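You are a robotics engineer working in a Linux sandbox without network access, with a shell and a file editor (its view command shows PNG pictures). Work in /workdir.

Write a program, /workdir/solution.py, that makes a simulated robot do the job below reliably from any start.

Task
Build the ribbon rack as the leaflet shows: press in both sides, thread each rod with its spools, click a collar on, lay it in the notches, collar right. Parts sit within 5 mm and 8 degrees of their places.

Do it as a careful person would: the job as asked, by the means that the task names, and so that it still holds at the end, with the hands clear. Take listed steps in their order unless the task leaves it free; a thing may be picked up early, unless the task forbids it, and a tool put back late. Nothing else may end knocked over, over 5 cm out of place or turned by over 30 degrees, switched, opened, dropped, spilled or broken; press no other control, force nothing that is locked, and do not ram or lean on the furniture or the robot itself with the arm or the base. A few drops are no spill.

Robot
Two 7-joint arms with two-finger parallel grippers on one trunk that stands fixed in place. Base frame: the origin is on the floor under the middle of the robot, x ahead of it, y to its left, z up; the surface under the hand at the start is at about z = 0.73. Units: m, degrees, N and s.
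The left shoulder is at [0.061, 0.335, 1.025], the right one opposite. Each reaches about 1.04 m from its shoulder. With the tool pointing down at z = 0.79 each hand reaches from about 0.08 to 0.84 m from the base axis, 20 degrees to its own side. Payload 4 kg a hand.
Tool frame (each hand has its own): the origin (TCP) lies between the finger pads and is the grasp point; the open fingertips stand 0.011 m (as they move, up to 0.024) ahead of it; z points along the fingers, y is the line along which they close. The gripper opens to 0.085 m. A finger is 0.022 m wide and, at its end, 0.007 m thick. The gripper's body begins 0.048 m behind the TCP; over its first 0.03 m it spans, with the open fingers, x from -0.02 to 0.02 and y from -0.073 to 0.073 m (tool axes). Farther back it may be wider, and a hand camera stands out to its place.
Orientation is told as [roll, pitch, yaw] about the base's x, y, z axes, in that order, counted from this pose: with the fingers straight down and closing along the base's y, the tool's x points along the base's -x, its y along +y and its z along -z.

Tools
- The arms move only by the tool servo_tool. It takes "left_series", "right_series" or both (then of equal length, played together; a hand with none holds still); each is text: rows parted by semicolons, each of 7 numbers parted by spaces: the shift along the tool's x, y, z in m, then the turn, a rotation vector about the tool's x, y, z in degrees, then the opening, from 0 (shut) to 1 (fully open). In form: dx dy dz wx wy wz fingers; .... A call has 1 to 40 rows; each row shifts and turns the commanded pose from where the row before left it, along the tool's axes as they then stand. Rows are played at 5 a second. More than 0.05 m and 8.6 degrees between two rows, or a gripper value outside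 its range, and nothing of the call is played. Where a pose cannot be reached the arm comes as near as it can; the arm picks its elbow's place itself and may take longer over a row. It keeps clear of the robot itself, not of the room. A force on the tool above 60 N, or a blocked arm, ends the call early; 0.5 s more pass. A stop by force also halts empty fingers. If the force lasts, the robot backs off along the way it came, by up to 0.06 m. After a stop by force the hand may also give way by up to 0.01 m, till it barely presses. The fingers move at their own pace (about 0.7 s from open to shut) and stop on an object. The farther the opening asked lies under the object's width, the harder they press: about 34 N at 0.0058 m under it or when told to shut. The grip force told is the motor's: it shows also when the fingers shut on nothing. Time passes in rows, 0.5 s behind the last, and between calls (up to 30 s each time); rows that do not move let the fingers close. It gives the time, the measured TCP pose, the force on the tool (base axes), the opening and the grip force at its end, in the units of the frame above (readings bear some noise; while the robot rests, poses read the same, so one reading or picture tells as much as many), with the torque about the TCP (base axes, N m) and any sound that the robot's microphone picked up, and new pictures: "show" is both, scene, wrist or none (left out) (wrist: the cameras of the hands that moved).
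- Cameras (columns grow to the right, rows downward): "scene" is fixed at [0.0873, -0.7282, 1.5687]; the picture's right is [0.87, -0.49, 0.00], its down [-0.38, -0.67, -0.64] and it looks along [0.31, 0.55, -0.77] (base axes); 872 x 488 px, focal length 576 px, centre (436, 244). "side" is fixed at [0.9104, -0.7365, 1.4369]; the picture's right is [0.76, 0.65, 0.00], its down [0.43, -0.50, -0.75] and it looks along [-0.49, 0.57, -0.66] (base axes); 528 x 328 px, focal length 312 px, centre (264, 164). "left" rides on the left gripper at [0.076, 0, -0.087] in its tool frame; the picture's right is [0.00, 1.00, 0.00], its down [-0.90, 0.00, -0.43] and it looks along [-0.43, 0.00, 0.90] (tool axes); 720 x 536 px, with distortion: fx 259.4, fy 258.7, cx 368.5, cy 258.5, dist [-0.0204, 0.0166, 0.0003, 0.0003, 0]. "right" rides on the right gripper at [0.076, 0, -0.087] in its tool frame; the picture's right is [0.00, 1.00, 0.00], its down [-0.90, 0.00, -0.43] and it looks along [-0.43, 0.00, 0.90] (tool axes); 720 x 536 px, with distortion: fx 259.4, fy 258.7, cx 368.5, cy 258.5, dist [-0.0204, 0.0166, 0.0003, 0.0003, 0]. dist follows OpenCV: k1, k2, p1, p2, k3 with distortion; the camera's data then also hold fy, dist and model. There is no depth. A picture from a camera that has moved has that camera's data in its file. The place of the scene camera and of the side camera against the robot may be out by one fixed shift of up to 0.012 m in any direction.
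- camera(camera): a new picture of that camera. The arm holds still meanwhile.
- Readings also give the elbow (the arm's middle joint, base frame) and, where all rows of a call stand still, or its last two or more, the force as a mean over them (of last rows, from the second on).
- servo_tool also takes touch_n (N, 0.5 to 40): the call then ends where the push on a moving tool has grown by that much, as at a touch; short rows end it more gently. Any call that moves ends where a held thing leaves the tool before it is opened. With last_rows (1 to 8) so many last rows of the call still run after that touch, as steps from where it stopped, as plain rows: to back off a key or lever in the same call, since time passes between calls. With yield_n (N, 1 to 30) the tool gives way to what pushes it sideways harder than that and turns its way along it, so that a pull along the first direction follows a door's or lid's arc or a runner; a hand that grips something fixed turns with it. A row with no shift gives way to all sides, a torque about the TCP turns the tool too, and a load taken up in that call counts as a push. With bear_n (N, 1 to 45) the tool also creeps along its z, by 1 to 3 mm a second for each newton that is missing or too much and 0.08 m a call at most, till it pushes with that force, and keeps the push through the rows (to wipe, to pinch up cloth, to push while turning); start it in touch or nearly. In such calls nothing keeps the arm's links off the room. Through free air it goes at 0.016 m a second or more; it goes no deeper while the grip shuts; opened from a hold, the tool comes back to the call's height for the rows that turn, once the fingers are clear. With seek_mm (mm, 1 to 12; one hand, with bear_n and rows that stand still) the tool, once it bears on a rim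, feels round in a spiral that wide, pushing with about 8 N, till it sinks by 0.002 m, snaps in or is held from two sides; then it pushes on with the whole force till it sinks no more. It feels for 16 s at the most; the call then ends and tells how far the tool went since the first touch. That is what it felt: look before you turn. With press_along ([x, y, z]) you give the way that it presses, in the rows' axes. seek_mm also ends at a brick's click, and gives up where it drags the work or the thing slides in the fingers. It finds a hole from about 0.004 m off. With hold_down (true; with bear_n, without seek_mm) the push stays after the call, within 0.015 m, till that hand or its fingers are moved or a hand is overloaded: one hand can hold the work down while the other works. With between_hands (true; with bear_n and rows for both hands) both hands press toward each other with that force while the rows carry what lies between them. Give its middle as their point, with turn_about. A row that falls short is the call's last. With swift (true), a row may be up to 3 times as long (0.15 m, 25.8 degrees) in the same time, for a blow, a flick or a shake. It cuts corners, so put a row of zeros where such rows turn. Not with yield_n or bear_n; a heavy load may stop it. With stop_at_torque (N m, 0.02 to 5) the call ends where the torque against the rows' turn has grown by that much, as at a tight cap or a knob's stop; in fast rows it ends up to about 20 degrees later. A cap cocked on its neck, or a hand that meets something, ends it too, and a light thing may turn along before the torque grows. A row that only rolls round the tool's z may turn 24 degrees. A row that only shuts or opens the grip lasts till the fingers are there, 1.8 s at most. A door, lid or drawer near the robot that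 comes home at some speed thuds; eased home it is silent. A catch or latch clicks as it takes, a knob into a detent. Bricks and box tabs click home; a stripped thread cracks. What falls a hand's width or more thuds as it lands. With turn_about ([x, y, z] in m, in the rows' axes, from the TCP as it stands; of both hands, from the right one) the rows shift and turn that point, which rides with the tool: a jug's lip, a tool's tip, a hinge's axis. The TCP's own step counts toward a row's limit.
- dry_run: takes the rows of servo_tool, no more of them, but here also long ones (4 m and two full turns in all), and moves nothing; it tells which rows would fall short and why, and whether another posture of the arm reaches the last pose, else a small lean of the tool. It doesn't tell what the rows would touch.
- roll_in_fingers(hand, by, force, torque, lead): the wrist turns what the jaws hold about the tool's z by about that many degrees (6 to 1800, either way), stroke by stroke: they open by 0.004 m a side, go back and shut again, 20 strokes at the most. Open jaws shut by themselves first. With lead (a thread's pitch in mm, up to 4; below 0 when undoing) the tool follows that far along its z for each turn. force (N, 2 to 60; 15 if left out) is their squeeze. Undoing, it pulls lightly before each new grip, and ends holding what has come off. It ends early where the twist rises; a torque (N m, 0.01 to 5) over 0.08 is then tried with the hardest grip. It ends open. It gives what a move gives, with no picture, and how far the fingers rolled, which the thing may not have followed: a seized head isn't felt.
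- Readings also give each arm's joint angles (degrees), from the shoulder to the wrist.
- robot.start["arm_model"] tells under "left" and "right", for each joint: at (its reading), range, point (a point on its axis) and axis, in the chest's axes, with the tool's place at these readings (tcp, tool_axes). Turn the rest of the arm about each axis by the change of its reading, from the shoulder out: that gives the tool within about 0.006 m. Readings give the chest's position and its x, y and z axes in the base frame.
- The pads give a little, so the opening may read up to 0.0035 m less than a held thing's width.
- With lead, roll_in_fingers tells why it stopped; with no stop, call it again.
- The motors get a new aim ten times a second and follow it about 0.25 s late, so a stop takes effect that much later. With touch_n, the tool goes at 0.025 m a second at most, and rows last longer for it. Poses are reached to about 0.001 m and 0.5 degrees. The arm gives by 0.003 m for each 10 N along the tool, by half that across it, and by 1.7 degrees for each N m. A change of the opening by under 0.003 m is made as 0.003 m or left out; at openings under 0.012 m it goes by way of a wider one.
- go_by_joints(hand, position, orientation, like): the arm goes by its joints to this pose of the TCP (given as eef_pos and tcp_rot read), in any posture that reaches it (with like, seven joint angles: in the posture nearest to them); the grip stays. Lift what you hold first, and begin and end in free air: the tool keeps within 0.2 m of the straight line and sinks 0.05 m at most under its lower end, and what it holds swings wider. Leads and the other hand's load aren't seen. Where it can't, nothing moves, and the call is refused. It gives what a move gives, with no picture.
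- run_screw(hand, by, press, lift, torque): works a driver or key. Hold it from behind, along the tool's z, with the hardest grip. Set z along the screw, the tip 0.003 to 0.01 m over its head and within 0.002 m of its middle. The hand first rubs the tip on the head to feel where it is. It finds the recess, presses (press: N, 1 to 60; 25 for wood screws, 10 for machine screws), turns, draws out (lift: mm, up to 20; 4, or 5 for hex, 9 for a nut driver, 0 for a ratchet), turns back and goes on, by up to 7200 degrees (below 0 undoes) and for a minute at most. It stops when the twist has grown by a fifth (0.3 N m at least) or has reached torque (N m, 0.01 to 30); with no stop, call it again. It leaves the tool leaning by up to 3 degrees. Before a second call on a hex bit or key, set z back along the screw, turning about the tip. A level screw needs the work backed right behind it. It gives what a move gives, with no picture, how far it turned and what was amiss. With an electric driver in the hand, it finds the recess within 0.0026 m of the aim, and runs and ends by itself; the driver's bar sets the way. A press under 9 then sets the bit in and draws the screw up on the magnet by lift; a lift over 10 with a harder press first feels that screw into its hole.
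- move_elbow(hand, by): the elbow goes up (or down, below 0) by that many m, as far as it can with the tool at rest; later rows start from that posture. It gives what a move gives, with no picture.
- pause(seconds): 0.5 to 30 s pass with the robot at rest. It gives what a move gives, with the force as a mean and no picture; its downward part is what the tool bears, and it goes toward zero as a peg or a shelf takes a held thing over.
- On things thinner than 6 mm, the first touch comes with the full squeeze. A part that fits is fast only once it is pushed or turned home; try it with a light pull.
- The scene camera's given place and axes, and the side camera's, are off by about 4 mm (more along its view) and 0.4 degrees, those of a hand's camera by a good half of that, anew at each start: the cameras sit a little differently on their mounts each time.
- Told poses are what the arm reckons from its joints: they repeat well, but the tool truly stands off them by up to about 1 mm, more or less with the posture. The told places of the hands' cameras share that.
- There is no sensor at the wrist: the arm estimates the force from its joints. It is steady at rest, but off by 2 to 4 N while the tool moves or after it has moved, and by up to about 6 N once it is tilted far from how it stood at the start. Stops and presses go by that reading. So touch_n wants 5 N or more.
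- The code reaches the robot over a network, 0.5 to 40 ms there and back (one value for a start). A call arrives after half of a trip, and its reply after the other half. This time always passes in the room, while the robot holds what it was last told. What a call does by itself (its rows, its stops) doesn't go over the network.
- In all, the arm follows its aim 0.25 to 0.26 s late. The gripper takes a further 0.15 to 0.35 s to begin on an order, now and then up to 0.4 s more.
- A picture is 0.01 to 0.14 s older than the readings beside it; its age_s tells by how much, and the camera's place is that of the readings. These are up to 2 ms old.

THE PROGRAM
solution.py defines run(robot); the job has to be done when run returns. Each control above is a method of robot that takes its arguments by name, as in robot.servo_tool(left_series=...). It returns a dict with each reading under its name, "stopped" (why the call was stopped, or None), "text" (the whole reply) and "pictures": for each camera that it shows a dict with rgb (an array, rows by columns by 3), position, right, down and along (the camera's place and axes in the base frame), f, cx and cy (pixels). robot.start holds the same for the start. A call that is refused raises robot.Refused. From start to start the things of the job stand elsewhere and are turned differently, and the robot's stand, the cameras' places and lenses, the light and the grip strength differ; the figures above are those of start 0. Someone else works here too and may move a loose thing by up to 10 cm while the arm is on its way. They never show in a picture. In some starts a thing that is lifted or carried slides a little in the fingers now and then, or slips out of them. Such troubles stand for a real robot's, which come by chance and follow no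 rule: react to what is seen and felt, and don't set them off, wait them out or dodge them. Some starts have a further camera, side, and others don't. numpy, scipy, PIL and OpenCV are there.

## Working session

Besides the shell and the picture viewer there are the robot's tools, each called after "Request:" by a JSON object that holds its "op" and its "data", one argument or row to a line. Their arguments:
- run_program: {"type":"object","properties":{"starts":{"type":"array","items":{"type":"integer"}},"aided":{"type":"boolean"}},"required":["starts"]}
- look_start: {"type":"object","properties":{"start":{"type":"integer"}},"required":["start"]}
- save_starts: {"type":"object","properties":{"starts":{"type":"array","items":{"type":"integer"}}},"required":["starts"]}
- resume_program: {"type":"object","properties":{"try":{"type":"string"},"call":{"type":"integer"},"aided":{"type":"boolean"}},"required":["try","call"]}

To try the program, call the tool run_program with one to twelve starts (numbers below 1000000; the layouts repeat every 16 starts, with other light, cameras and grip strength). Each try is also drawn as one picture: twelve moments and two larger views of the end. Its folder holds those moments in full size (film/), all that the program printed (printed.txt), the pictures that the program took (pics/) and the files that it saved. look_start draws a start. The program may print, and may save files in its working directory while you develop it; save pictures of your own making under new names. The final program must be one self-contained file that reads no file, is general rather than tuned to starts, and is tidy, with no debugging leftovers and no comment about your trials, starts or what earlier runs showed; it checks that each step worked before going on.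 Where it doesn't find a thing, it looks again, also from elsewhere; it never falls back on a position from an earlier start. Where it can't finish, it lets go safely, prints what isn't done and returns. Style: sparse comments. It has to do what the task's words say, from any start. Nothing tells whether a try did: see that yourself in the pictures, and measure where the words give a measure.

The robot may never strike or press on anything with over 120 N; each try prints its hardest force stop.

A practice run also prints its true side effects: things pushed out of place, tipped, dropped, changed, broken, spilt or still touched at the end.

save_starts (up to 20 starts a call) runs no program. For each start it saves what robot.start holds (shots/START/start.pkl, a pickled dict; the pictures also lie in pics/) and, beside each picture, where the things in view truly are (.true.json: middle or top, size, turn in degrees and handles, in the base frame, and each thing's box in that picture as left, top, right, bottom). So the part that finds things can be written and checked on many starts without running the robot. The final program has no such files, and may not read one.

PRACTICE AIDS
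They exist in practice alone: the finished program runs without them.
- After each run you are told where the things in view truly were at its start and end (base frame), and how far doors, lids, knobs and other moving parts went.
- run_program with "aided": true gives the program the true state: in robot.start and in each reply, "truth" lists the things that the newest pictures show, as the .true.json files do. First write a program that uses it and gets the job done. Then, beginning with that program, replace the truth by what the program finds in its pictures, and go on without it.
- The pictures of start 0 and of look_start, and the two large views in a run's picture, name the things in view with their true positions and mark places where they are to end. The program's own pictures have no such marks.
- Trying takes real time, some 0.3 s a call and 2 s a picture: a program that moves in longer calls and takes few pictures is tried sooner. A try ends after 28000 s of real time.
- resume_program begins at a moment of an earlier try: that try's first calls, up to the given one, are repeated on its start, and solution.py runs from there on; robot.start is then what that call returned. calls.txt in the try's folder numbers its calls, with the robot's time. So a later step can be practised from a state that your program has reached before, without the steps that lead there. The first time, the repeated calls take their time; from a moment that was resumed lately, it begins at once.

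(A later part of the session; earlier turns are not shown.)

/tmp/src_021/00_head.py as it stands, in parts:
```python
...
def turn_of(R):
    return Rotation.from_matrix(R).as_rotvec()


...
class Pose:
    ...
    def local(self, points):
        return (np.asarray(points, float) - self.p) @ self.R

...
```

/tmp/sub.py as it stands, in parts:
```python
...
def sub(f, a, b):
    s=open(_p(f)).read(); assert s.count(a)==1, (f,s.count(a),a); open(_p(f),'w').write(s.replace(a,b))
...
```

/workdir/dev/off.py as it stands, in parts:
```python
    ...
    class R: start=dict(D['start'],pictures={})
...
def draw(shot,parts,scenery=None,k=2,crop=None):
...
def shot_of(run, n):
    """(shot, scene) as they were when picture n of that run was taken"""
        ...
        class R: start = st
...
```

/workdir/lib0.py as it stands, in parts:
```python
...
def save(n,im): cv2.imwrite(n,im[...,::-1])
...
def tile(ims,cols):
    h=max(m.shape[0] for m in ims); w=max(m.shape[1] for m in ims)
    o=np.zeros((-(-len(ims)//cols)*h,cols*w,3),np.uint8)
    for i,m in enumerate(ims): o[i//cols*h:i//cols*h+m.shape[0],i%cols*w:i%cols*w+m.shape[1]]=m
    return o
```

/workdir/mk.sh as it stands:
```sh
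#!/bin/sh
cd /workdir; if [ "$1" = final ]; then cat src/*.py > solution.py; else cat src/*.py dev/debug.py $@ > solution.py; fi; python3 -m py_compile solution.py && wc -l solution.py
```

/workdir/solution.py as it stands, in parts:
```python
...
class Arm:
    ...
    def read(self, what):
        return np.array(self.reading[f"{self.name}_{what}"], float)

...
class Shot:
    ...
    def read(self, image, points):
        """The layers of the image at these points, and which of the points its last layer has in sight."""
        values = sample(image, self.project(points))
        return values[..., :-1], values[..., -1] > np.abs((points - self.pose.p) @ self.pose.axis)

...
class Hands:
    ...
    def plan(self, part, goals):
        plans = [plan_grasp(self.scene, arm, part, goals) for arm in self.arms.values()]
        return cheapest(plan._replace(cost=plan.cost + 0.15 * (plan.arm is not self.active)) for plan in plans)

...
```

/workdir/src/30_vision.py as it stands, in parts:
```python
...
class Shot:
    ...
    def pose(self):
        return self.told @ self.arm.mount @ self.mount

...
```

```bash
cd /workdir; cat /tmp/g1.txt; cat /tmp/g.py; ps aux | grep g.py | head -3; ls runs
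```

```text
== 2 0.525 0.051
   take [-105.  228.   26.] rod l 1.5 88/10+ roll-0.0 h69 d14 t70 o27 -> [-106.  135.   77.] [ 0. -0.  1.] 23s
   take [ 85. 169.  13.] rod l 2.0 221/19- roll0.1 h16 d10 t115 o50 -> [ -35. -325.   12.] [ 0.9 -0.5 -0.1] 18s
   take [ -35. -325.   12.] rod r 1.4 330/25- roll0.0 h69 d14 t70 o27 -> [ -6. 135.  77.] [-0. -0.  1.] 3s
== 7 0.575 0.050
   take [-101.   98.   12.] rod r 1.5 180/14+ roll-0.0 h118 d19 t82 o27 -> [ -6. 135.  77.] [-0. -0.  1.] 2s
== 14 0.476 -0.150
   take [ -0. 109.  27.] rod l 2.4 292/6- roll-0.1 h43 d7 t81 o19 -> [-106.  135.   77.] [ 0. -0.  1.] 6s
   take [-30.  69.  26.] rod r 1.9 320/25+ roll-0.1 h124 d12 t54 o27 -> [ 93. 135.  77.] [-0. -0.  1.] 3s
== 15 0.575 -0.050
   take [-13. 182.  12.] rod l 1.3 28/28- roll0.2 h47 d14 t69 o27 -> [ -6. 135.  77.] [-0. -0.  1.] 4s
   take [91. 88. 21.] rod r 2.0 275/18+ roll0.3 h117 d7 t82 o27 -> [-106.  135.   77.] [ 0. -0.  1.] 2s
exec(open('/workdir/dev/bench.py').read())
def att(t):
    back=-t.axis; return "%d/%d%s"%(np.degrees(np.arctan2(back[1],back[0]))%360,angle(back,UP),'+' if t.R[2,0]>0 else '-')
def desc(p):
    if not p.arm: return 'NONE'
    return '%s %s %.1f %s roll%.1f h%d d%d t%d o%d'%(p.part,p.arm.name[0],p.cost,att(p.tool),p.tool.R[2,1],p.part.pose.local(p.tool.p)[2]*1e3,1e3*norm(p.part.pose.local(p.tool.p)[:2]),angle(-p.tool.axis,p.part.pose.axis),p.opening*1e3)
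class Done(Exception): pass
class B(Builder):
    def __init__(s,A,W): s.arms,s.scene,s.active=A,W,A['left']; s.setbacks=0; s.t0=time.time()
    def take(s,p):
        print('   take',(s.scene.kit.local(p.part.centre)*1e3).round() if p.arm else '',desc(p),end=' ')
        if not p.arm: raise Done
        s.p=p; p.part.pose=p.goal; print('->',(s.scene.kit.local(p.part.centre)*1e3).round(),p.goal.axis.round(1),'%.0fs'%(time.time()-s.t0),flush=True); s.t0=time.time()
        return p.arm
    def put(s,*a): pass
    def stand(s,parts):
        s.fetch(parts,lambda part: [(norm(h.pose.p - part.centre), h.seat) for h in s.scene.free_holders(part)])
    def lay(s,rod):
        s.fetch([rod],lambda _: [(60 * lift, s.scene.base.notches(rod.row).shifted(lift * UP)) for lift in mm(0, 4, 8, 12)])
def load(name):
    A,S=survey(int(name))[:2] if name.isdigit() else fresh(name,[])
    return A,pickle.load(open('/tmp/H_%s.pkl'%name,'rb'))[0]
def state(run,n):
    s,W=shot_of(run,n); A=_ARMS[sorted(glob.glob('/workdir/runs/%s' % run))[-1]]
    for a in A.values(): a.held=None
    return s,W,A
if __name__=='__main__':
  for name in sys.argv[1:]:
    try:
      if ':' in name:
        s,W,A=state(name.split(':')[0],int(name.split(':')[1])); print('==',name)
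        B(A,W).lay([r for r in W.rods if r.fastened and not W.is_laid(r)][0]); continue
      A,W=load(name); print('==',name,'%.3f %.3f'%tuple(W.kit.p[:2])); b=B(A,W)
      for k in range(3):
            loose=[r for r in W.rods if not W.block_of(r)]
            if loose: b.stand(loose)
    except Done: print()
agent     9434  0.0  0.0   4320  2648 ?        S    20:38   0:00 grep g.py
002_start4
003_start4
004_start4
005_start4
006_start4
008_start0
008_start1
008_start2
008_start3
008_start5
008_start6
008_start7
008_start8
009_start10
009_start12
009_start14
009_start15
009_start20
009_start27
009_start29
009_start9
010_start20
010_start4
011_start4
012_start0
012_start1
012_start20
012_start4
012_start5
012_start7
013_start4
014_start4
015_start34
015_start35
015_start38
015_start40
015_start41
015_start42
016_start43
016_start44
016_start45
016_start46
016_start47
016_start54
017_start59
017_start60
017_start61
017_start62
017_start63
017_start70
018_start62
019_start62
020_start59
021_start50
021_start53
021_start56
021_start75
021_start77
021_start78
022_start1
022_start3
022_start4
022_start7
```

```bash
cd /workdir && ./mk.sh dev/fault.py && cp -r src /tmp/src_023 && cat dev/sum.sh
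```

```text
2220 solution.py
#!/bin/sh
# short view of a run's log
grep -v "   shot \|    fit \|   fit \|  measure\|^ *[0-9.]*      \|lower None\|press True" /workdir/runs/$1/log.txt | cut -c1-${2:-190}
```

Request:
{"op": "run_program", "data": {
  "starts": [4,3,2,14]
}}

```text
start 4: the program ran to its end; ended at 51 s after 35 calls; force stops 0; side effects: none; picture: runs/023_start4/film.png
truly, at the start (base frame, m): spool rod middle [0.469, 0.085, 0.815], turned -90.0 degrees; red ribbon spool middle [0.543, -0.385, 0.75], turned 146.0 degrees; gold ribbon spool middle [0.564, 0.305, 0.75], turned -90.0 degrees; green ribbon spool middle [0.617, -0.46, 0.75], turned 85.0 degrees; white ribbon spool middle [0.687, 0.225, 0.75], turned 83.0 degrees; spool rod middle [0.569, 0.085, 0.815], turned -90.0 degrees; blue ribbon spool middle [0.469, 0.22, 0.75], turned -90.0 degrees; white ribbon spool middle [0.454, -0.467, 0.75], turned 38.0 degrees; pink ribbon spool middle [0.481, 0.371, 0.75], turned 67.0 degrees; red ribbon spool middle [0.695, 0.388, 0.75], turned -35.0 degrees; spool rod middle [0.669, 0.085, 0.815], turned -90.0 degrees; green ribbon spool middle [0.564, 0.22, 0.75], turned -90.0 degrees; pink ribbon spool middle [0.434, -0.313, 0.75], turned 121.0 degrees; gold ribbon spool middle [0.716, -0.416, 0.75], turned 141.0 degrees; blue ribbon spool middle [0.659, -0.3, 0.75], turned -90.0 degrees; stepped rack side middle [0.579, -0.175, 0.787], turned -90.0 degrees
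truly, at the end (base frame, m): spool rod middle [0.469, 0.085, 0.815], turned -90.0 degrees; red ribbon spool middle [0.543, -0.385, 0.75], turned 146.0 degrees; gold ribbon spool middle [0.564, 0.305, 0.75], turned -90.0 degrees; green ribbon spool middle [0.617, -0.46, 0.75], turned 85.0 degrees; white ribbon spool middle [0.687, 0.225, 0.75], turned 83.0 degrees; spool rod middle [0.569, 0.085, 0.815], turned -90.0 degrees; blue ribbon spool middle [0.469, 0.22, 0.75], turned -90.0 degrees; white ribbon spool middle [0.454, -0.467, 0.75], turned 38.0 degrees; pink ribbon spool middle [0.481, 0.371, 0.75], turned 67.0 degrees; red ribbon spool middle [0.695, 0.388, 0.75], turned -35.0 degrees; spool rod middle [0.669, 0.085, 0.815], turned -90.0 degrees; green ribbon spool middle [0.564, 0.22, 0.75], turned -90.0 degrees; pink ribbon spool middle [0.434, -0.313, 0.75], turned 121.0 degrees; gold ribbon spool middle [0.716, -0.416, 0.75], turned 141.0 degrees; blue ribbon spool middle [0.659, -0.3, 0.75], turned -90.0 degrees; stepped rack side middle [0.579, -0.175, 0.787], turned -90.0 degrees
s, name, lambda self, *a, **k: f(old, self, *a, **k))
                                             ~^^^^^^^^^^^^^^^^^^^^
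  File "solution.py", line 2158, in _
    try: return old(self, p)
                ~~~^^^^^^^^^
  File "solution.py", line 1706, in take
    _, arm, part, tool, width, opening, _ = plan
    ^^^^^^^^^^^^^^^^^^^^^^^^^^^^^^^^^^^^^
ValueError: too many values to unpack (expected 7)

FAIL []

start 3: the program ran to its end; ended at 60 s after 36 calls; force stops 0; side effects: none; picture: runs/023_start3/film.png
truly, at the start (base frame, m): spool rod middle [0.335, 0.065, 0.811], turned -162.0 degrees; red ribbon spool middle [0.454, -0.372, 0.75], turned -110.0 degrees; gold ribbon spool middle [0.464, 0.305, 0.75], turned -90.0 degrees; green ribbon spool middle [0.451, -0.452, 0.75], turned 161.0 degrees; white ribbon spool middle [0.634, 0.212, 0.75], turned 2.0 degrees; spool rod middle [0.469, 0.085, 0.815], turned -84.0 degrees; blue ribbon spool middle [0.389, 0.256, 0.75], turned 75.0 degrees; white ribbon spool middle [0.336, -0.397, 0.75], turned -31.0 degrees; pink ribbon spool middle [0.369, 0.381, 0.75], turned 180.0 degrees; red ribbon spool middle [0.633, 0.287, 0.75], turned -46.0 degrees; spool rod middle [0.47, 0.114, 0.751], turned 67.0 degrees; green ribbon spool middle [0.461, 0.228, 0.75], turned -171.0 degrees; pink ribbon spool middle [0.369, -0.3, 0.75], turned -90.0 degrees; gold ribbon spool middle [0.588, -0.451, 0.75], turned 32.0 degrees; blue ribbon spool middle [0.64, -0.365, 0.75], turned 111.0 degrees; stepped rack side middle [0.479, -0.175, 0.787], turned -90.0 degrees
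truly, at the end (base frame, m): spool rod middle [0.335, 0.065, 0.811], turned -162.0 degrees; red ribbon spool middle [0.454, -0.372, 0.75], turned -110.0 degrees; gold ribbon spool middle [0.464, 0.305, 0.75], turned -90.0 degrees; green ribbon spool middle [0.451, -0.452, 0.75], turned 161.0 degrees; white ribbon spool middle [0.634, 0.212, 0.75], turned 2.0 degrees; spool rod middle [0.469, 0.085, 0.815], turned -84.0 degrees; blue ribbon spool middle [0.389, 0.256, 0.75], turned 75.0 degrees; white ribbon spool middle [0.336, -0.397, 0.75], turned -31.0 degrees; pink ribbon spool middle [0.369, 0.381, 0.75], turned 180.0 degrees; red ribbon spool middle [0.633, 0.287, 0.75], turned -46.0 degrees; spool rod middle [0.47, 0.114, 0.751], turned 67.0 degrees; green ribbon spool middle [0.461, 0.228, 0.75], turned -171.0 degrees; pink ribbon spool middle [0.369, -0.3, 0.75], turned -90.0 degrees; gold ribbon spool middle [0.588, -0.451, 0.75], turned 32.0 degrees; blue ribbon spool middle [0.64, -0.365, 0.75], turned 111.0 degrees; stepped rack side middle [0.479, -0.175, 0.787], turned -90.0 degrees
s, name, lambda self, *a, **k: f(old, self, *a, **k))
                                             ~^^^^^^^^^^^^^^^^^^^^
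  File "solution.py", line 2158, in _
    try: return old(self, p)
                ~~~^^^^^^^^^
  File "solution.py", line 1706, in take
    _, arm, part, tool, width, opening, _ = plan
    ^^^^^^^^^^^^^^^^^^^^^^^^^^^^^^^^^^^^^
ValueError: too many values to unpack (expected 7)

FAIL []

start 2: the program ran to its end; ended at 49 s after 34 calls; force stops 0; side effects: none; picture: runs/023_start2/film.png
truly, at the start (base frame, m): spool rod middle [0.421, 0.278, 0.764], turned 44.0 degrees; red ribbon spool middle [0.514, -0.2, 0.75], turned -90.0 degrees; gold ribbon spool middle [0.514, 0.405, 0.75], turned -90.0 degrees; green ribbon spool middle [0.506, -0.357, 0.75], turned 81.0 degrees; white ribbon spool middle [0.613, 0.365, 0.75], turned 167.0 degrees; spool rod middle [0.611, 0.219, 0.751], turned -62.0 degrees; blue ribbon spool middle [0.426, 0.314, 0.75], turned -128.0 degrees; white ribbon spool middle [0.371, -0.327, 0.75], turned 49.0 degrees; pink ribbon spool middle [0.418, 0.481, 0.75], turned 124.0 degrees; red ribbon spool middle [0.689, 0.415, 0.75], turned -26.0 degrees; spool rod middle [0.619, 0.185, 0.815], turned -91.0 degrees; green ribbon spool middle [0.514, 0.32, 0.75], turned -90.0 degrees; pink ribbon spool middle [0.366, -0.191, 0.75], turned 117.0 degrees; gold ribbon spool middle [0.62, -0.331, 0.75], turned -55.0 degrees; blue ribbon spool middle [0.586, -0.23, 0.75], turned -111.0 degrees; stepped rack side middle [0.529, -0.075, 0.787], turned -90.0 degrees
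truly, at the end (base frame, m): spool rod middle [0.421, 0.278, 0.764], turned 44.0 degrees; red ribbon spool middle [0.514, -0.2, 0.75], turned -90.0 degrees; gold ribbon spool middle [0.514, 0.405, 0.75], turned -90.0 degrees; green ribbon spool middle [0.506, -0.357, 0.75], turned 81.0 degrees; white ribbon spool middle [0.613, 0.365, 0.75], turned 167.0 degrees; spool rod middle [0.611, 0.219, 0.751], turned -62.0 degrees; blue ribbon spool middle [0.426, 0.314, 0.75], turned -128.0 degrees; white ribbon spool middle [0.371, -0.327, 0.75], turned 49.0 degrees; pink ribbon spool middle [0.418, 0.481, 0.75], turned 124.0 degrees; red ribbon spool middle [0.689, 0.415, 0.75], turned -26.0 degrees; spool rod middle [0.619, 0.185, 0.815], turned -91.0 degrees; green ribbon spool middle [0.514, 0.32, 0.75], turned -90.0 degrees; pink ribbon spool middle [0.366, -0.191, 0.75], turned 117.0 degrees; gold ribbon spool middle [0.62, -0.331, 0.75], turned -55.0 degrees; blue ribbon spool middle [0.586, -0.23, 0.75], turned -111.0 degrees; stepped rack side middle [0.529, -0.075, 0.787], turned -90.0 degrees
s, name, lambda self, *a, **k: f(old, self, *a, **k))
                                             ~^^^^^^^^^^^^^^^^^^^^
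  File "solution.py", line 2158, in _
    try: return old(self, p)
                ~~~^^^^^^^^^
  File "solution.py", line 1706, in take
    _, arm, part, tool, width, opening, _ = plan
    ^^^^^^^^^^^^^^^^^^^^^^^^^^^^^^^^^^^^^
ValueError: too many values to unpack (expected 7)

FAIL []

start 14: the program ran to its end; ended at 83 s after 38 calls; force stops 0; side effects: none; picture: runs/023_start14/film.png
truly, at the start (base frame, m): spool rod middle [0.446, -0.081, 0.765], turned -138.0 degrees; red ribbon spool middle [0.464, -0.4, 0.75], turned -90.0 degrees; gold ribbon spool middle [0.461, 0.229, 0.75], turned 10.0 degrees; green ribbon spool middle [0.445, -0.561, 0.75], turned 136.0 degrees; white ribbon spool middle [0.668, 0.126, 0.75], turned -178.0 degrees; spool rod middle [0.469, -0.014, 0.815], turned -91.0 degrees; blue ribbon spool middle [0.369, 0.12, 0.75], turned -90.0 degrees; white ribbon spool middle [0.298, -0.474, 0.75], turned -117.0 degrees; pink ribbon spool middle [0.369, 0.205, 0.75], turned -90.0 degrees; red ribbon spool middle [0.565, 0.28, 0.75], turned -123.0 degrees; spool rod middle [0.475, -0.041, 0.766], turned -40.0 degrees; green ribbon spool middle [0.464, 0.12, 0.75], turned -90.0 degrees; pink ribbon spool middle [0.355, -0.386, 0.75], turned -69.0 degrees; gold ribbon spool middle [0.558, -0.57, 0.75], turned -178.0 degrees; blue ribbon spool middle [0.581, -0.393, 0.75], turned -75.0 degrees; stepped rack side middle [0.479, -0.275, 0.787], turned -90.0 degrees
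truly, at the end (base frame, m): spool rod middle [0.446, -0.081, 0.765], turned -138.0 degrees; red ribbon spool middle [0.464, -0.4, 0.75], turned -90.0 degrees; gold ribbon spool middle [0.461, 0.229, 0.75], turned 10.0 degrees; green ribbon spool middle [0.445, -0.561, 0.75], turned 136.0 degrees; white ribbon spool middle [0.668, 0.126, 0.75], turned -178.0 degrees; spool rod middle [0.469, -0.014, 0.815], turned -91.0 degrees; blue ribbon spool middle [0.369, 0.12, 0.75], turned -90.0 degrees; white ribbon spool middle [0.298, -0.474, 0.75], turned -117.0 degrees; pink ribbon spool middle [0.369, 0.205, 0.75], turned -90.0 degrees; red ribbon spool middle [0.565, 0.28, 0.75], turned -123.0 degrees; spool rod middle [0.475, -0.041, 0.766], turned -40.0 degrees; green ribbon spool middle [0.464, 0.12, 0.75], turned -90.0 degrees; pink ribbon spool middle [0.355, -0.386, 0.75], turned -69.0 degrees; gold ribbon spool middle [0.558, -0.57, 0.75], turned -178.0 degrees; blue ribbon spool middle [0.581, -0.393, 0.75], turned -75.0 degrees; stepped rack side middle [0.479, -0.275, 0.787], turned -90.0 degrees
s, name, lambda self, *a, **k: f(old, self, *a, **k))
                                             ~^^^^^^^^^^^^^^^^^^^^
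  File "solution.py", line 2158, in _
    try: return old(self, p)
                ~~~^^^^^^^^^
  File "solution.py", line 1706, in take
    _, arm, part, tool, width, opening, _ = plan
    ^^^^^^^^^^^^^^^^^^^^^^^^^^^^^^^^^^^^^
ValueError: too many values to unpack (expected 7)

FAIL []
```

```bash
cd /workdir && cat /tmp/sub.py && python3 - <<'E'
exec(open('/tmp/sub.py').read())
sub(60,"        _, arm, part, tool, width, opening, _ = plan\n","        arm, part, tool, width, opening = plan.arm, plan.part, plan.tool, plan.width, plan.opening\n")
E
./mk.sh dev/fault.py; python3 -m pyflakes solution.py 2>&1 | head; python3 -m pylint --version 2>&1 | head -1
```

```text
import glob as _g
def _p(f): return _g.glob('/workdir/src/%02d*.py'%int(f))[0]
def sub(f, a, b):
    s=open(_p(f)).read(); assert s.count(a)==1, (f,s.count(a),a); open(_p(f),'w').write(s.replace(a,b))
def between(f,a,b):
    s=open(_p(f)).read(); i=s.index(a); return s[i:s.index(b,i)] if b else s[i:]
2220 solution.py
python3.13: No module named pyflakes
python3.13: No module named pylint
```

Request:
{"op": "run_program", "data": {
  "starts": [4]
}}

```text
start 4: the program ran to its end; ended at 673 s after 317 calls; force stops 0; side effects: none; picture: runs/024_start4/film.png
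truly, at the start (base frame, m): spool rod middle [0.469, 0.085, 0.815], turned -90.0 degrees; red ribbon spool middle [0.543, -0.385, 0.75], turned 146.0 degrees; gold ribbon spool middle [0.564, 0.305, 0.75], turned -90.0 degrees; green ribbon spool middle [0.617, -0.46, 0.75], turned 85.0 degrees; white ribbon spool middle [0.687, 0.225, 0.75], turned 83.0 degrees; spool rod middle [0.569, 0.085, 0.815], turned -90.0 degrees; blue ribbon spool middle [0.469, 0.22, 0.75], turned -90.0 degrees; white ribbon spool middle [0.454, -0.467, 0.75], turned 38.0 degrees; pink ribbon spool middle [0.481, 0.371, 0.75], turned 67.0 degrees; red ribbon spool middle [0.695, 0.388, 0.75], turned -35.0 degrees; spool rod middle [0.669, 0.085, 0.815], turned -90.0 degrees; green ribbon spool middle [0.564, 0.22, 0.75], turned -90.0 degrees; pink ribbon spool middle [0.434, -0.313, 0.75], turned 121.0 degrees; gold ribbon spool middle [0.716, -0.416, 0.75], turned 141.0 degrees; blue ribbon spool middle [0.659, -0.3, 0.75], turned -90.0 degrees; stepped rack side middle [0.579, -0.175, 0.787], turned -90.0 degrees
truly, at the end (base frame, m): spool rod middle [0.468, 0.086, 0.812], turned -89.0 degrees; red ribbon spool middle [0.548, -0.331, 0.75], turned 146.0 degrees; gold ribbon spool middle [0.572, 0.359, 0.75], turned -90.0 degrees; green ribbon spool middle [0.621, -0.406, 0.75], turned 85.0 degrees; white ribbon spool middle [0.694, 0.279, 0.75], turned 83.0 degrees; spool rod middle [0.503, 0.1, 0.761], turned -103.0 degrees; blue ribbon spool middle [0.476, 0.275, 0.75], turned -90.0 degrees; white ribbon spool middle [0.458, -0.412, 0.75], turned 38.0 degrees; pink ribbon spool middle [0.489, 0.419, 0.75], turned 68.0 degrees; red ribbon spool middle [0.702, 0.419,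 0.75], turned -36.0 degrees; spool rod middle [0.676, 0.139, 0.815], turned -90.0 degrees; green ribbon spool middle [0.571, 0.274, 0.75], turned -90.0 degrees; pink ribbon spool middle [0.439, -0.258, 0.75], turned 121.0 degrees; gold ribbon spool middle [0.72, -0.362, 0.75], turned 141.0 degrees; blue ribbon spool middle [0.664, -0.246, 0.75], turned -90.0 degrees; stepped rack side middle [0.575, -0.087, 0.796], turned -91.0 degrees
Given up, since the left arm fell short. Still to do: press in the left side, press in the right side, thread the back rod, click its collar on, lay the back rod in its notches, thread the middle rod, click its collar on, lay the middle rod in its notches, thread the front rod, click its collar on, lay the front rod in its notches.
FAIL ['98:the right arm fell short', '99:the base is not where it should be', '167:not found: side', '239:not found: side', '294:not found: side', '352:not found: side', '417:not found: side', '478:not found: side', '529:not found: side', '645:the left arm fell short']
```

```bash
cd /workdir && head -70 runs/024_start4/log.txt | cut -c1-260; sed -n 15,60p runs/024_start4/calls.txt | cut -c1-200
```

```text
   0.0 SURVEY
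   8.4   shot 0 right bias [-0.4  0.2 -0.5] j [   5.   42.  -31.   46.  -13.   95. -107.]
  11.1   shot 1 right bias [-0.3  0.1 -0.6] j [  -1.   31.  -30.   80.  -27.   53. -116.]
  14.5   shot 2 right bias [-0.4  0.5 -0.7] j [-11.  46. -13.  51.  -6.  95. -75.]
  18.0   shot 3 right bias [-0.2  0.3 -0.5] j [ -32.   18.  -40.  102.   -8.   51. -142.]
  21.0   shot 4 right bias [ 0.3  0.3 -0.2] j [  20.   28.  -40.   94.  -42.   48. -118.]
  24.9   shot 5 right bias [-0.3  0.4 -0.9] j [ -11.   58.  -44.   59.    5.   71. -106.]
  35.1   shot 6 left bias [ 1.5 -0.3 -0.2] j [ 26.  28. -70. 105.  46.  54. 118.]
  44.5   shot 7 left bias [ 1.1 -0.3 -0.3] j [  -8.   30.    5.   80.   -4.   68. -123.]
  46.7   shot 8 left bias [ 1.1 -0.3 -0.1] j [   3.   46.   -2.   55.  -28.   90. -129.]
  51.1   shot 9 left bias [ 0.6 -0.1 -0.5] j [-18.  46. -13.  46.  12.  89. -42.]
  51.1   search missing | rods (array([ -5.8, 135.3,   4.2]), array([ -5.3, 135. , 149.2])) (array([ 94.1, 135. ,   4.5]), array([ 94.3, 134.8, 149.5])) (array([-105.8,  135.2,    4.3]), array([-105.6,  135.2,  149.3]))
  51.1 PRESS_SIDE left
  51.1   TAKE side [   4.5 -125.3   48.5] 1.28 right az22 tilt0 cam-0.0 in part [22. -0. 76.] open 18
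  81.8   shot 10 right bias [-0.6  0.5 -0.7] j [13. 43. -5. 75. -4. 62. 19.]
  81.8   fit side 85/136 moved [-0.1  0.8 -0.1] tilt 0.0
  91.5 INJECT side [  4.7 -60.5  98.1] az146 tilt0 cam+0.0
  95.6 INJECT failed
  98.1 TROUBLE press_side the right arm fell short
  98.1 PRESS_SIDE left
  99.4   shot 11 right bias [-0.7  0.5 -0.5] j [29. 54. -3. 58. -4. 68. 33.]
  99.4   fit base 30/115 moved [0. 0. 0.] tilt 0.0
  99.4   measure az147 tilt1 cam+0.0 hold [-2.5  0.3 13.7] [ 0.  -3.   0.1] gap 10.8 supports 44/56 44/55 34/45 30/45 32/45 36/45 30/115
  99.4 TROUBLE press_side the base is not where it should be
  99.4 PUT_AWAY <<run_path>.Arm object at 0x7f7e5ba4c190>
 128.2      right [ 28.3 -95.1 123.2] F [-0.4 -1.2 -0.3] gap 0.0 stopped in row 4 (right hand): the held thing left the tool; the commanded pose is now the measured one
 128.2 LOOK_AGAIN
 130.8   shot 12 right bias [-0.6  0.5 -0.5] j [-13.  43. -17.  58. -10.  90. -42.]
 134.7   shot 13 right bias [-0.3  0.2 -0.6] j [ -40.   24.  -49.   99.  -14.   53. -124.]
 138.0   shot 14 right bias [-0.   0.2 -0.5] j [  21.   33.  -47.   85.  -47.   61. -101.]
 141.7   shot 15 right bias [-0.5  0.4 -0.5] j [ -14.   59.  -54.   64.   -5.   66. -101.]
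 152.1   shot 16 left bias [ 1.3 -0.1 -0.2] j [ 13.  25. -55. 101.  40.  53. 122.]
 161.5   shot 17 left bias [ 1.2 -0.4 -0.4] j [ -18.   40.   18.   64.   -9.   83. -122.]
 163.8   shot 18 left bias [ 1.2 -0.3 -0.2] j [   2.   36.    9.   71.  -37.   84. -115.]
 167.8   shot 19 left bias [0.8 0.  0.1] j [-17.  45.  -3.  50.  -3.  90. -50.]
 167.8   review 0/0 0/0 0/0 0/0 0/0 0/0 0/0 0/0 24/1005 10/742 12/605 12/742 10/698 11/426 18/438 21/438 8/616 10/506 10/563 6/592 9/598 11/608 14/303 16/406 15/400 12/569 14/404 15/299 lost base side rod rod rod collar collar collar green spool pink spool gol
 167.8   search missing side | rods (array([  1.6, 189.3,   3.7]), array([  1.9, 189.1, 148.7])) (array([-98.5, 190. ,   3.8]), array([-98.1, 189.7, 148.8])) (array([102.1, 188.7,   3.7]), array([101.8, 188.6, 148.7]))
 167.8 TROUBLE look_again not found: side
 167.8 LOOK_AGAIN
 205.0   shot 20 left bias [ 1.4 -0.6 -0.2] j [-11.  26. -48. 100.  52.  67. 128.]
 214.9   shot 21 left bias [ 1.1 -0.3 -0.1] j [ -22.   44.   22.   64.  -11.   81. -122.]
 217.0   shot 22 left bias [ 1.7 -0.2 -0.2] j [ -11.   39.   11.   69.  -32.   78. -112.]
 221.6   shot 23 left bias [ 1.1  0.2 -0.3] j [-18.  47.  -7.  42.   3.  91.  -8.]
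 228.8   shot 24 right bias [-0.5  0.4 -0.6] j [-12.  38. -32.  71. -27.  83. -55.]
 232.9   shot 25 right bias [-0.2  0.5 -0.6] j [ -41.   22.  -72.  101.  -28.   67. -141.]
 235.9   shot 26 right bias [-0.2  0.5 -0.5] j [ 28.  38. -48.  81. -55.  70. -94.]
 239.4   shot 27 right bias [-0.2  0.3 -0.8] j [  -8.   61.  -60.   49.  -15.   81. -107.]
 239.4   review 6/44 6/43 6/44 9/44 0/0 5/44 2/44 5/44 74/1034 70/698 77/778 74/761 72/771 88/404 88/479 86/450 91/503 81/247 81/506 94/480 83/301 83/689 83/489 89/500 86/521 75/388 80/417 90/218 lost
 239.4   search side None
 239.4 TROUBLE look_again not found: side
 239.4 LOOK_AGAIN
 264.5   shot 28 right bias [-0.7  0.4 -0.6] j [-14.  47. -26.  48. -14.  94. -23.]
 268.9   shot 29 right bias [-0.3  0.3 -0.4] j [ -48.   28.  -70.   98.  -28.   60. -123.]
 272.2   shot 30 right bias [-0.2  0.3 -0.2] j [  20.   37.  -57.   85.  -57.   69. -107.]
 276.8   shot 31 right bias [-0.5  0.6 -0.8] j [-19.  67. -59.  50.  -4.  81. -73.]
 285.6   shot 32 left bias [ 1.4 -0.5 -0.5] j [ -24.   21.   14.  101.  -18.   44. -136.]
 287.9   shot 33 left bias [ 0.8 -0.3 -0.4] j [  1.  37.  10.  61. -16.  89. -94.]
 290.1   shot 34 left bias [ 1.5  0.  -0.3] j [   8.   34.    8.   72.  -38.   87. -111.]
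 294.6   shot 35 left bias [ 0.6 -0.  -0.1] j [-20.  48.  -3.  43.   4.  91. -37.]
 294.6   review 5/44 0/0 2/44 1/44 7/27 4/34 7/27 6/44 73/1232 68/839 77/737 76/678 67/771 88/427 87/414 88/414 91/617 79/406 81/453 94/445 86/311 86/588 77/426 85/487 82/458 74/390 77/318 79/429 lost
 294.6   search side None
 294.6 TROUBLE look_again not found: side
 294.6 LOOK_AGAIN
 319.4   shot 36 left bias [ 1.1 -0.5 -0.4] j [ -33.   17.   21.  105.  -16.   42. -139.]
 321.5   shot 37 left bias [ 1.3 -0.6 -0.2] j [ -18.   31.   20.   75.  -10.   75. -119.]
 323.7   shot 38 left bias [ 1.6 -0.6 -0.2] j [   0.   30.   12.   82.  -40.   78. -110.]
 326.8   shot 39 left bias [ 1.1 -0.5 -0.3] j [-28.  48.  10.  48.  -8.  90. -95.]
 334.0   shot 40 right bias [-0.5  0.4 -0.5] j [-12.  43. -33.  53. -23.  98.  -1.]
 339.8   shot 41 right bias [-0.   0.7 -0.6] j [ -25.   33.  -78.  107.  -53.   75. -122.]
 342.7   shot 42 right bias [-0.1  0.5 -0.2] j [   9.   37.  -73.   92.  -63.   70. -115.]
15 18.1 s dry_run
16 21.0 s servo_tool
17 21.0 s camera
18 21.2 s dry_run
19 24.9 s servo_tool
20 24.9 s camera
21 25.0 s dry_run
22 29.3 s servo_tool
23 29.4 s dry_run
24 35.1 s servo_tool
25 35.1 s camera
26 35.2 s dry_run
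27 43.8 s servo_tool
28 44.5 s servo_tool
29 44.5 s camera
30 44.6 s dry_run
31 46.7 s servo_tool
32 46.7 s camera
33 46.8 s dry_run
34 51.1 s servo_tool
35 51.1 s camera
36 74.1 s dry_run
37 78.0 s servo_tool
38 78.1 s dry_run
39 81.8 s servo_tool
40 81.8 s camera
41 83.8 s servo_tool
42 86.3 s servo_tool
43 88.0 s servo_tool
44 90.1 s servo_tool
45 90.1 s dry_run
46 91.5 s servo_tool
47 93.0 s servo_tool
48 94.0 s servo_tool
49 95.6 s servo_tool
50 98.1 s servo_tool
51 99.4 s servo_tool
52 99.4 s camera
53 100.5 s dry_run
54 103.8 s servo_tool
55 127.0 s dry_run
56 128.2 s servo_tool
57 128.3 s dry_run
58 130.8 s servo_tool
59 130.8 s camera
60 131.0 s dry_run
```

View /workdir/runs/024_start4/film.png

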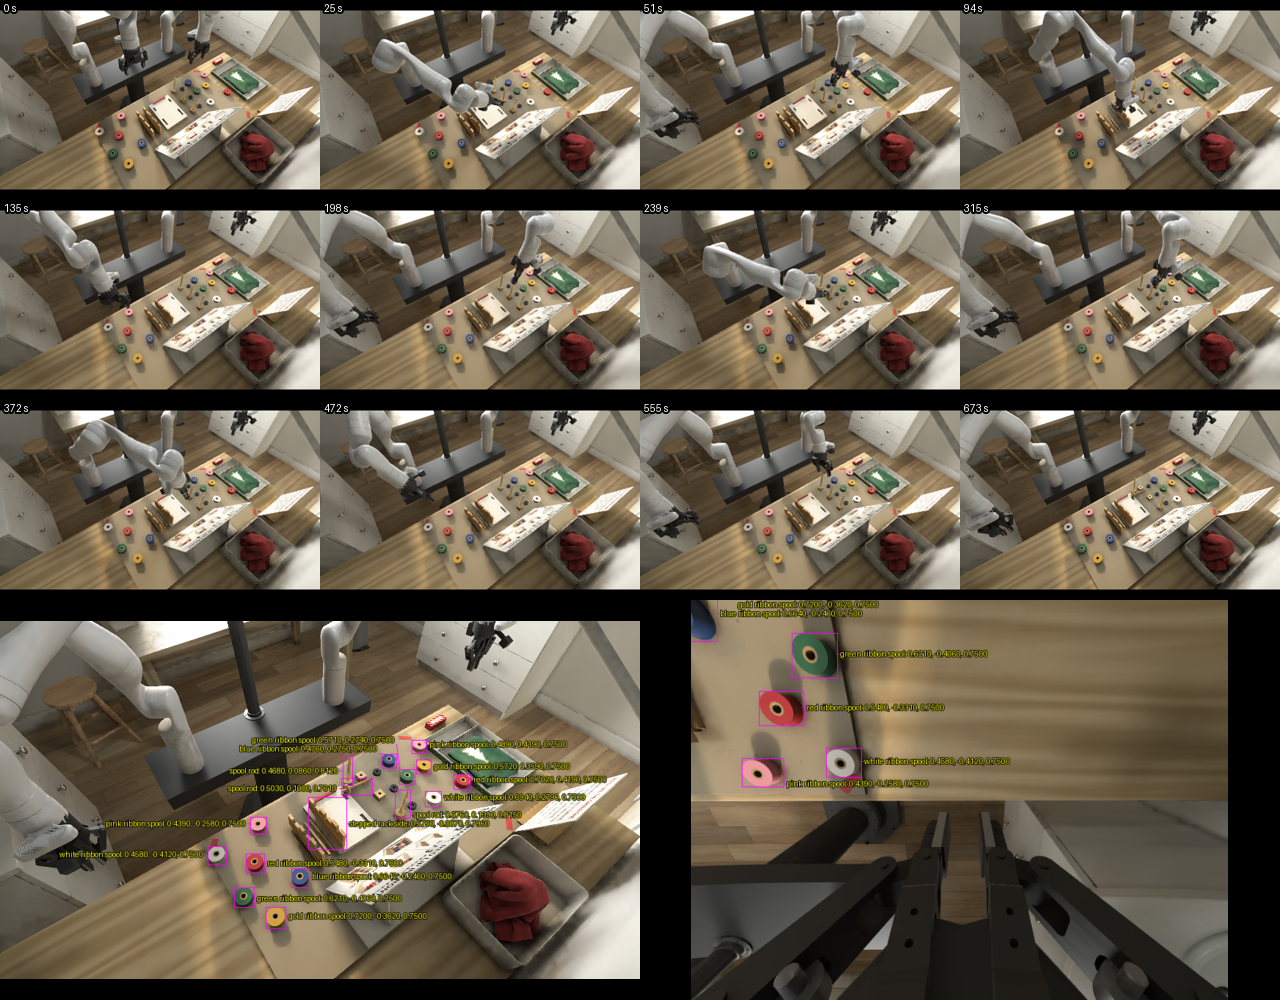

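```bash
cd /workdir && export OMP_NUM_THREADS=1 OPENBLAS_NUM_THREADS=1 && cat dev/off.py | head -70; python3 - <<'E'
exec(open('/workdir/dev/bench.py').read())
for n in (10,20):
    s,W=shot_of('024_start4',n)
    print(W.kit.local(W.base.pose.p)*1e3, np.degrees(turn_of(W.kit.R.T@W.base.pose.R)), [W.kit.local(b.pose.p).round(4)*1e3 for b in W.holders])
E
grep -h "TROUBLE" runs/01[2-9]*/log.txt runs/021*/log.txt | cut -c8- | sed 's/TROUBLE [a-z_]* //' | sort | uniq -c | sort -rn | head -40
```

```text
import sys,glob,time,pickle; sys.path.insert(0,'/workdir')
from lib0 import tile,save
for _f in sorted(glob.glob('/workdir/src/*.py')): exec(compile(open(_f).read(),_f,'exec'))
np.set_printoptions(precision=2,suppress=True,linewidth=170)
SURV=sorted(glob.glob('/workdir/runs/00[89]_start*/survey.pkl'),key=lambda f:int(f.split('start')[1].split('/')[0])%16)
def survey(i):
    D=pickle.load(open(SURV[i],'rb'))
    class R: start=dict(D['start'],pictures={})
    from lib0 import load
    n=int(SURV[i].split('start')[1].split('/')[0]); R.start['pictures']=load(n)['pictures']
    A={h:Arm(R,h) for h in('left','right')}; S=[]
    for s in D['shots']:
        A[s['hand']].reading=s['read']; S.append(Shot(s['pic'],A[s['hand']]))
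    b=np.array([t for t in D['truth'] if 'side' in t['name']][0]['centre'])+[-.004,.125,0]; b[2]=.757
    return A,S,D['truth'],b
def draw(shot,parts,scenery=None,k=2,crop=None):
    im=cv2.resize(np.clip(shot.image,0,255).astype(np.uint8),None,fx=k,fy=k,interpolation=cv2.INTER_CUBIC)
    for p in parts:
        P,uv,n=shot.trace(p,[s for q in (scenery or parts) if q is not p for s in q.solids])
        for u in uv: cv2.circle(im,tuple(np.round((u+.5)*k-.5).astype(int)),0 if k<2 else 1,(0,255,255),-1)
    if crop is not None:
        c,r=crop; u=((shot.project(np.array(c))+.5)*k).astype(int); im=cv2.copyMakeBorder(im,2000,2000,2000,2000,0); u=np.clip(u,-1000,2500)+2000
        im=im[u[1]-r:u[1]+r,u[0]-r:u[0]+r]
    return im
def _rebuild(x, memo):
    if isinstance(x, list): return [_rebuild(v, memo) for v in x]
    if isinstance(x, dict) and "__class__" in x:
        if id(x) not in memo:
            memo[id(x)] = o = object.__new__(globals()[x["__class__"]])
            o.__dict__.update({k: _rebuild(v, memo) for k, v in x.items() if k != "__class__"})
        return memo[id(x)]
    if isinstance(x, dict): return {k: _rebuild(v, memo) for k, v in x.items()}
    return x
_ARMS = {}
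def shot_of(run, n):
    """(shot, scene) as they were when picture n of that run was taken"""
    run = sorted(glob.glob('/workdir/runs/%s' % run))[-1]
    if run not in _ARMS:
        st = pickle.load(open(run + '/start.pkl', 'rb'))
        class R: start = st
        _ARMS[run] = {h: Arm(R, h) for h in ('left', 'right')}
    s = pickle.load(open(run + '/s%03d.pkl' % n, 'rb')); a = _ARMS[run][s['hand']]; a.reading = s['read']
    W, a.held, a.hold, a.mount, a.width = _rebuild(pickle.loads(s['state']), {})
    W.__dict__.setdefault("rails", [Rails(W.kit @ Pose(mm(3.75, y, 9))) for y in (-125, -175)] if W.kit else [])
    shot = Shot(s['pic'], a); a.bias = np.zeros(6); a.bias = a.pose.twist_to(shot.tool)
    return shot, W
def show(run, ns, name='v/x.png', k=2, r=None, cols=2, raw=False, gain=1.0):
    ims = []
    for n in ns:
        s, W = shot_of(run, n); s.image = s.image * gain
        if s.arm.held: s.arm.held.pose = s.tool @ s.arm.hold
        crop = (s.tool.advanced(0.02).p, r) if r else None
        if raw: ims.append(draw(s, [], k=k, crop=crop))
        ims.append(draw(s, W.parts, k=k, crop=crop))
    save('/workdir/' + name, tile(ims, cols))
[ 0.55 -0.08 17.73] [-0.01  0.02 -0.1 ] [array([-106.,  135.,   22.]), array([ -6., 135.,  22.]), array([ 94., 135.,  22.]), array([   5.4, -126.5,    6.5]), array([   4.5, -174.7,    9.1])]
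[-3.24 26.95 17.91] [-0.    0.01 -0.07] [array([-106.,  135.,   22.]), array([ -6., 135.,  22.]), array([ 94., 135.,  22.]), array([   5.4, -126.5,    6.5]), array([   4.5, -174.7,    9.1])]
     29 the left arm was stopped
     21 there is no room to take the next part
     21 not found: rod
      9 not found: side
      7 the right arm was stopped
      4 there is no way to put the rod in its place
      4 the side slipped out of the fingers
      3 the rod slipped out of the fingers
      3 the rod is not where it should be
      3 the left arm fell short
      3 not found: rod, red spool
      3 not found: pink spool
      2 the right arm fell short
      2 the blue spool was missed
      2 not found: side, side, rod, red spool
      2 not found: side, rod, rod, rod, collar, collar, red spool
      1 the white spool was missed
      1 the white spool slipped out of the fingers
      1 the rod was missed
      1 the rod does not go in
      1 the red spool slipped out of the fingers
      1 the green spool slipped out of the fingers
      1 the gold spool is not where it should be
      1 the blue spool could not be lined up
      1 not found: side, side, rod, rod, rod, collar, blue spool, red spool, white spool
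      1 not found: side, side, rod, rod, red spool
      1 not found: side, rod, rod, rod, red spool
      1 not found: side, rod, rod, collar, red spool
      1 not found: rod, rod, red spool
      1 not found: rod, rod
```

```bash
cd /workdir && grep -B6 -A3 "the side slipped" runs/01[2-9]*/log.txt runs/021*/log.txt | grep -v "   shot\|review" | cut -c6-220 | head -50; grep -h "search side" runs/01[2-9]*/log.txt runs/02[12]*/log.txt | cut -c1-200 | uniq -f1 | head -20
```

```text
015_start34/log.txt- 405.3   fit base 88/218 moved [ 0.3 -0.7 -0.3] tilt 0.2
015_start34/log.txt- 405.3 PRESS_SIDE right
015_start34/log.txt- 405.3   TAKE side [   3.8 -175.9   48.4] 0.04 left az67 tilt0 cam-0.0 in part [22. -0. 76.] open 26
015_start34/log.txt- 409.0   fit side 83/125 moved [1.1 1.6 0.4] tilt 0.0
015_start34/log.txt- 416.9      left [  27.4 -174.1  126.6] F [-0.6 -0.3 -0.5] gap 0.0 stopped in row 8 (left hand): the held thing left the tool; the commanded pose is now the measured one
015_start34/log.txt: 416.9 TROUBLE press_side the side slipped out of the fingers
015_start34/log.txt- 416.9 LOOK_AGAIN

017_start59/log.txt- 112.3   fit rod 84/112 moved [-0.4  1.1  0.2] tilt 0.0
017_start59/log.txt- 112.3 PRESS_SIDE left
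017_start59/log.txt- 112.3   TAKE side [   4.1 -125.2   48.1] 1.29 right az135 tilt0 cam+0.0 in part [22. -0. 76.] open 18
017_start59/log.txt- 120.7   fit side 83/129 moved [-0.1  1.2 -0.1] tilt 0.0
017_start59/log.txt- 130.7      right [ 25.3  39.9 107.4] F [-1.6  0.   0.2] gap 0.0 stopped in row 7 (right hand): the held thing left the tool; the commanded pose is now the measured one
017_start59/log.txt: 130.7 TROUBLE press_side the side slipped out of the fingers
017_start59/log.txt- 130.7 LOOK_AGAIN

017_start62/log.txt- 286.9 PRESS_SIDE right
017_start62/log.txt- 286.9   TAKE side [   4.2 -175.2   48.5] 0.02 right az28 tilt0 cam-0.0 in part [22.  0. 76.] open 26
017_start62/log.txt- 290.7   fit side 85/125 moved [-0.1 -0.2 -0. ] tilt 0.0
017_start62/log.txt- 298.4      right [  25.7 -175.4  126.2] F [ 0.2 -3.4  1.2] gap 0.0 stopped in row 7 (right hand): the held thing left the tool; the commanded pose is now the measured one
017_start62/log.txt- 298.4   take failed: ['[ 27.2  60.9 147. ] F[-0.6 -0.3  0.8] g18.4', '[  26.2 -174.6  134. ] F[-0.6 -1.   2.4] g50.5', '[  26.4 -175.5  106.8] F[-0.5 -3.3  4.5] g26.5', '[  25.7 -175.1   75.6] F
017_start62/log.txt: 298.4 TROUBLE press_side the side slipped out of the fingers
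017_start62/log.txt- 298.4 LOOK_AGAIN

017_start63/log.txt- 195.7 PRESS_SIDE right
017_start63/log.txt- 195.7   TAKE side [   4.2 -174.9   46.7] 0.02 right az95 tilt0 cam+0.0 in part [22. -0. 76.] open 26
017_start63/log.txt- 199.6   fit side 82/122 moved [-1.1  0.2 -0. ] tilt 0.0
017_start63/log.txt- 207.4      right [  25.5 -174.2  125. ] F [ 0.8  0.5 -1.2] gap 0.0 stopped in row 8 (right hand): the held thing left the tool; the commanded pose is now the measured one
017_start63/log.txt- 207.4   take failed: ['[ 24.7  62.2 158.8] F[ 1.   0.8 -1.1] g18.4', '[  27.3 -174.2  132.8] F[-1.   2.   0.2] g50.4', '[  25.  -175.2  104.3] F[-0.2  1.3  1.3] g26.4', '[  24.8 -174.5   74.3] F
017_start63/log.txt: 207.4 TROUBLE press_side the side slipped out of the fingers
017_start63/log.txt- 207.4 LOOK_AGAIN
 457.4   search side (array([   6.2, -176.1,   48.4]), array([-0., -0.,  1.]))
 335.4   search side None side None rod None rod None red spool None
 407.2   search side None side None rod (array([ -7.8, 137.9,  76.5]), array([-0., -0.,  1.])) rod None red spool None
 457.4   search side None side None rod None red spool None
 501.4   search side (array([   4. , -175.3,   49. ]), array([ 0., -0.,  1.])) side None rod None rod None rod None collar None collar None red spool None
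 574.9   search side None rod (array([-106.6,  137.4,   80.2]), array([-0., -0.,  1.])) rod None rod None collar (array([ -2.6, 199. ,   9. ]), array([0., 0., 1.])) collar None red spool None
 642.8   search side None rod None rod None rod None collar (array([ 86.4, 198.8,   8.1]), array([ 0., -0.,  1.])) red spool None
 699.1   search side (array([   3.5, -125.3,   49.2]), array([ 0., -0.,  1.])) rod (array([-106.8,  134.4,   77.3]), array([-0.,  0.,  1.])) rod None rod None red spool None
 766.5   search side None side None rod None rod None rod None collar None blue spool None red spool None white spool None
 177.3   search side None
 350.5   search side (array([   8.4, -175.5,   48.6]), array([-0., -0.,  1.]))
 247.6   search side (array([  14.6, -174.9,   46.7]), array([-0.,  0.,  1.]))
 219.9   search side (array([  6.4, -98. ,  47.9]), array([0., 0., 1.]))
 289.3   search side (array([ 8.3, -5.5, 65.9]), array([0., 0., 1.]))
 181.9   search side None
 274.2   search side (array([  6.8, -52. ,  66.4]), array([0., 0., 1.]))
 598.5   search side None
 899.6   search side (array([ 31.5, -47.7,  66.2]), array([0., 0., 1.]))
```

```bash
cd /workdir && export OMP_NUM_THREADS=1 OPENBLAS_NUM_THREADS=1 && python3 - <<'E'
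exec(open('/workdir/dev/bench.py').read())
ims=[]
for n in (11,13,14,19):
    s,W=shot_of('024_start4',n); ims.append(draw(s,[],k=1))
save('/workdir/v/x.png',tile(ims,2))
E
```

```text
(no output)
```

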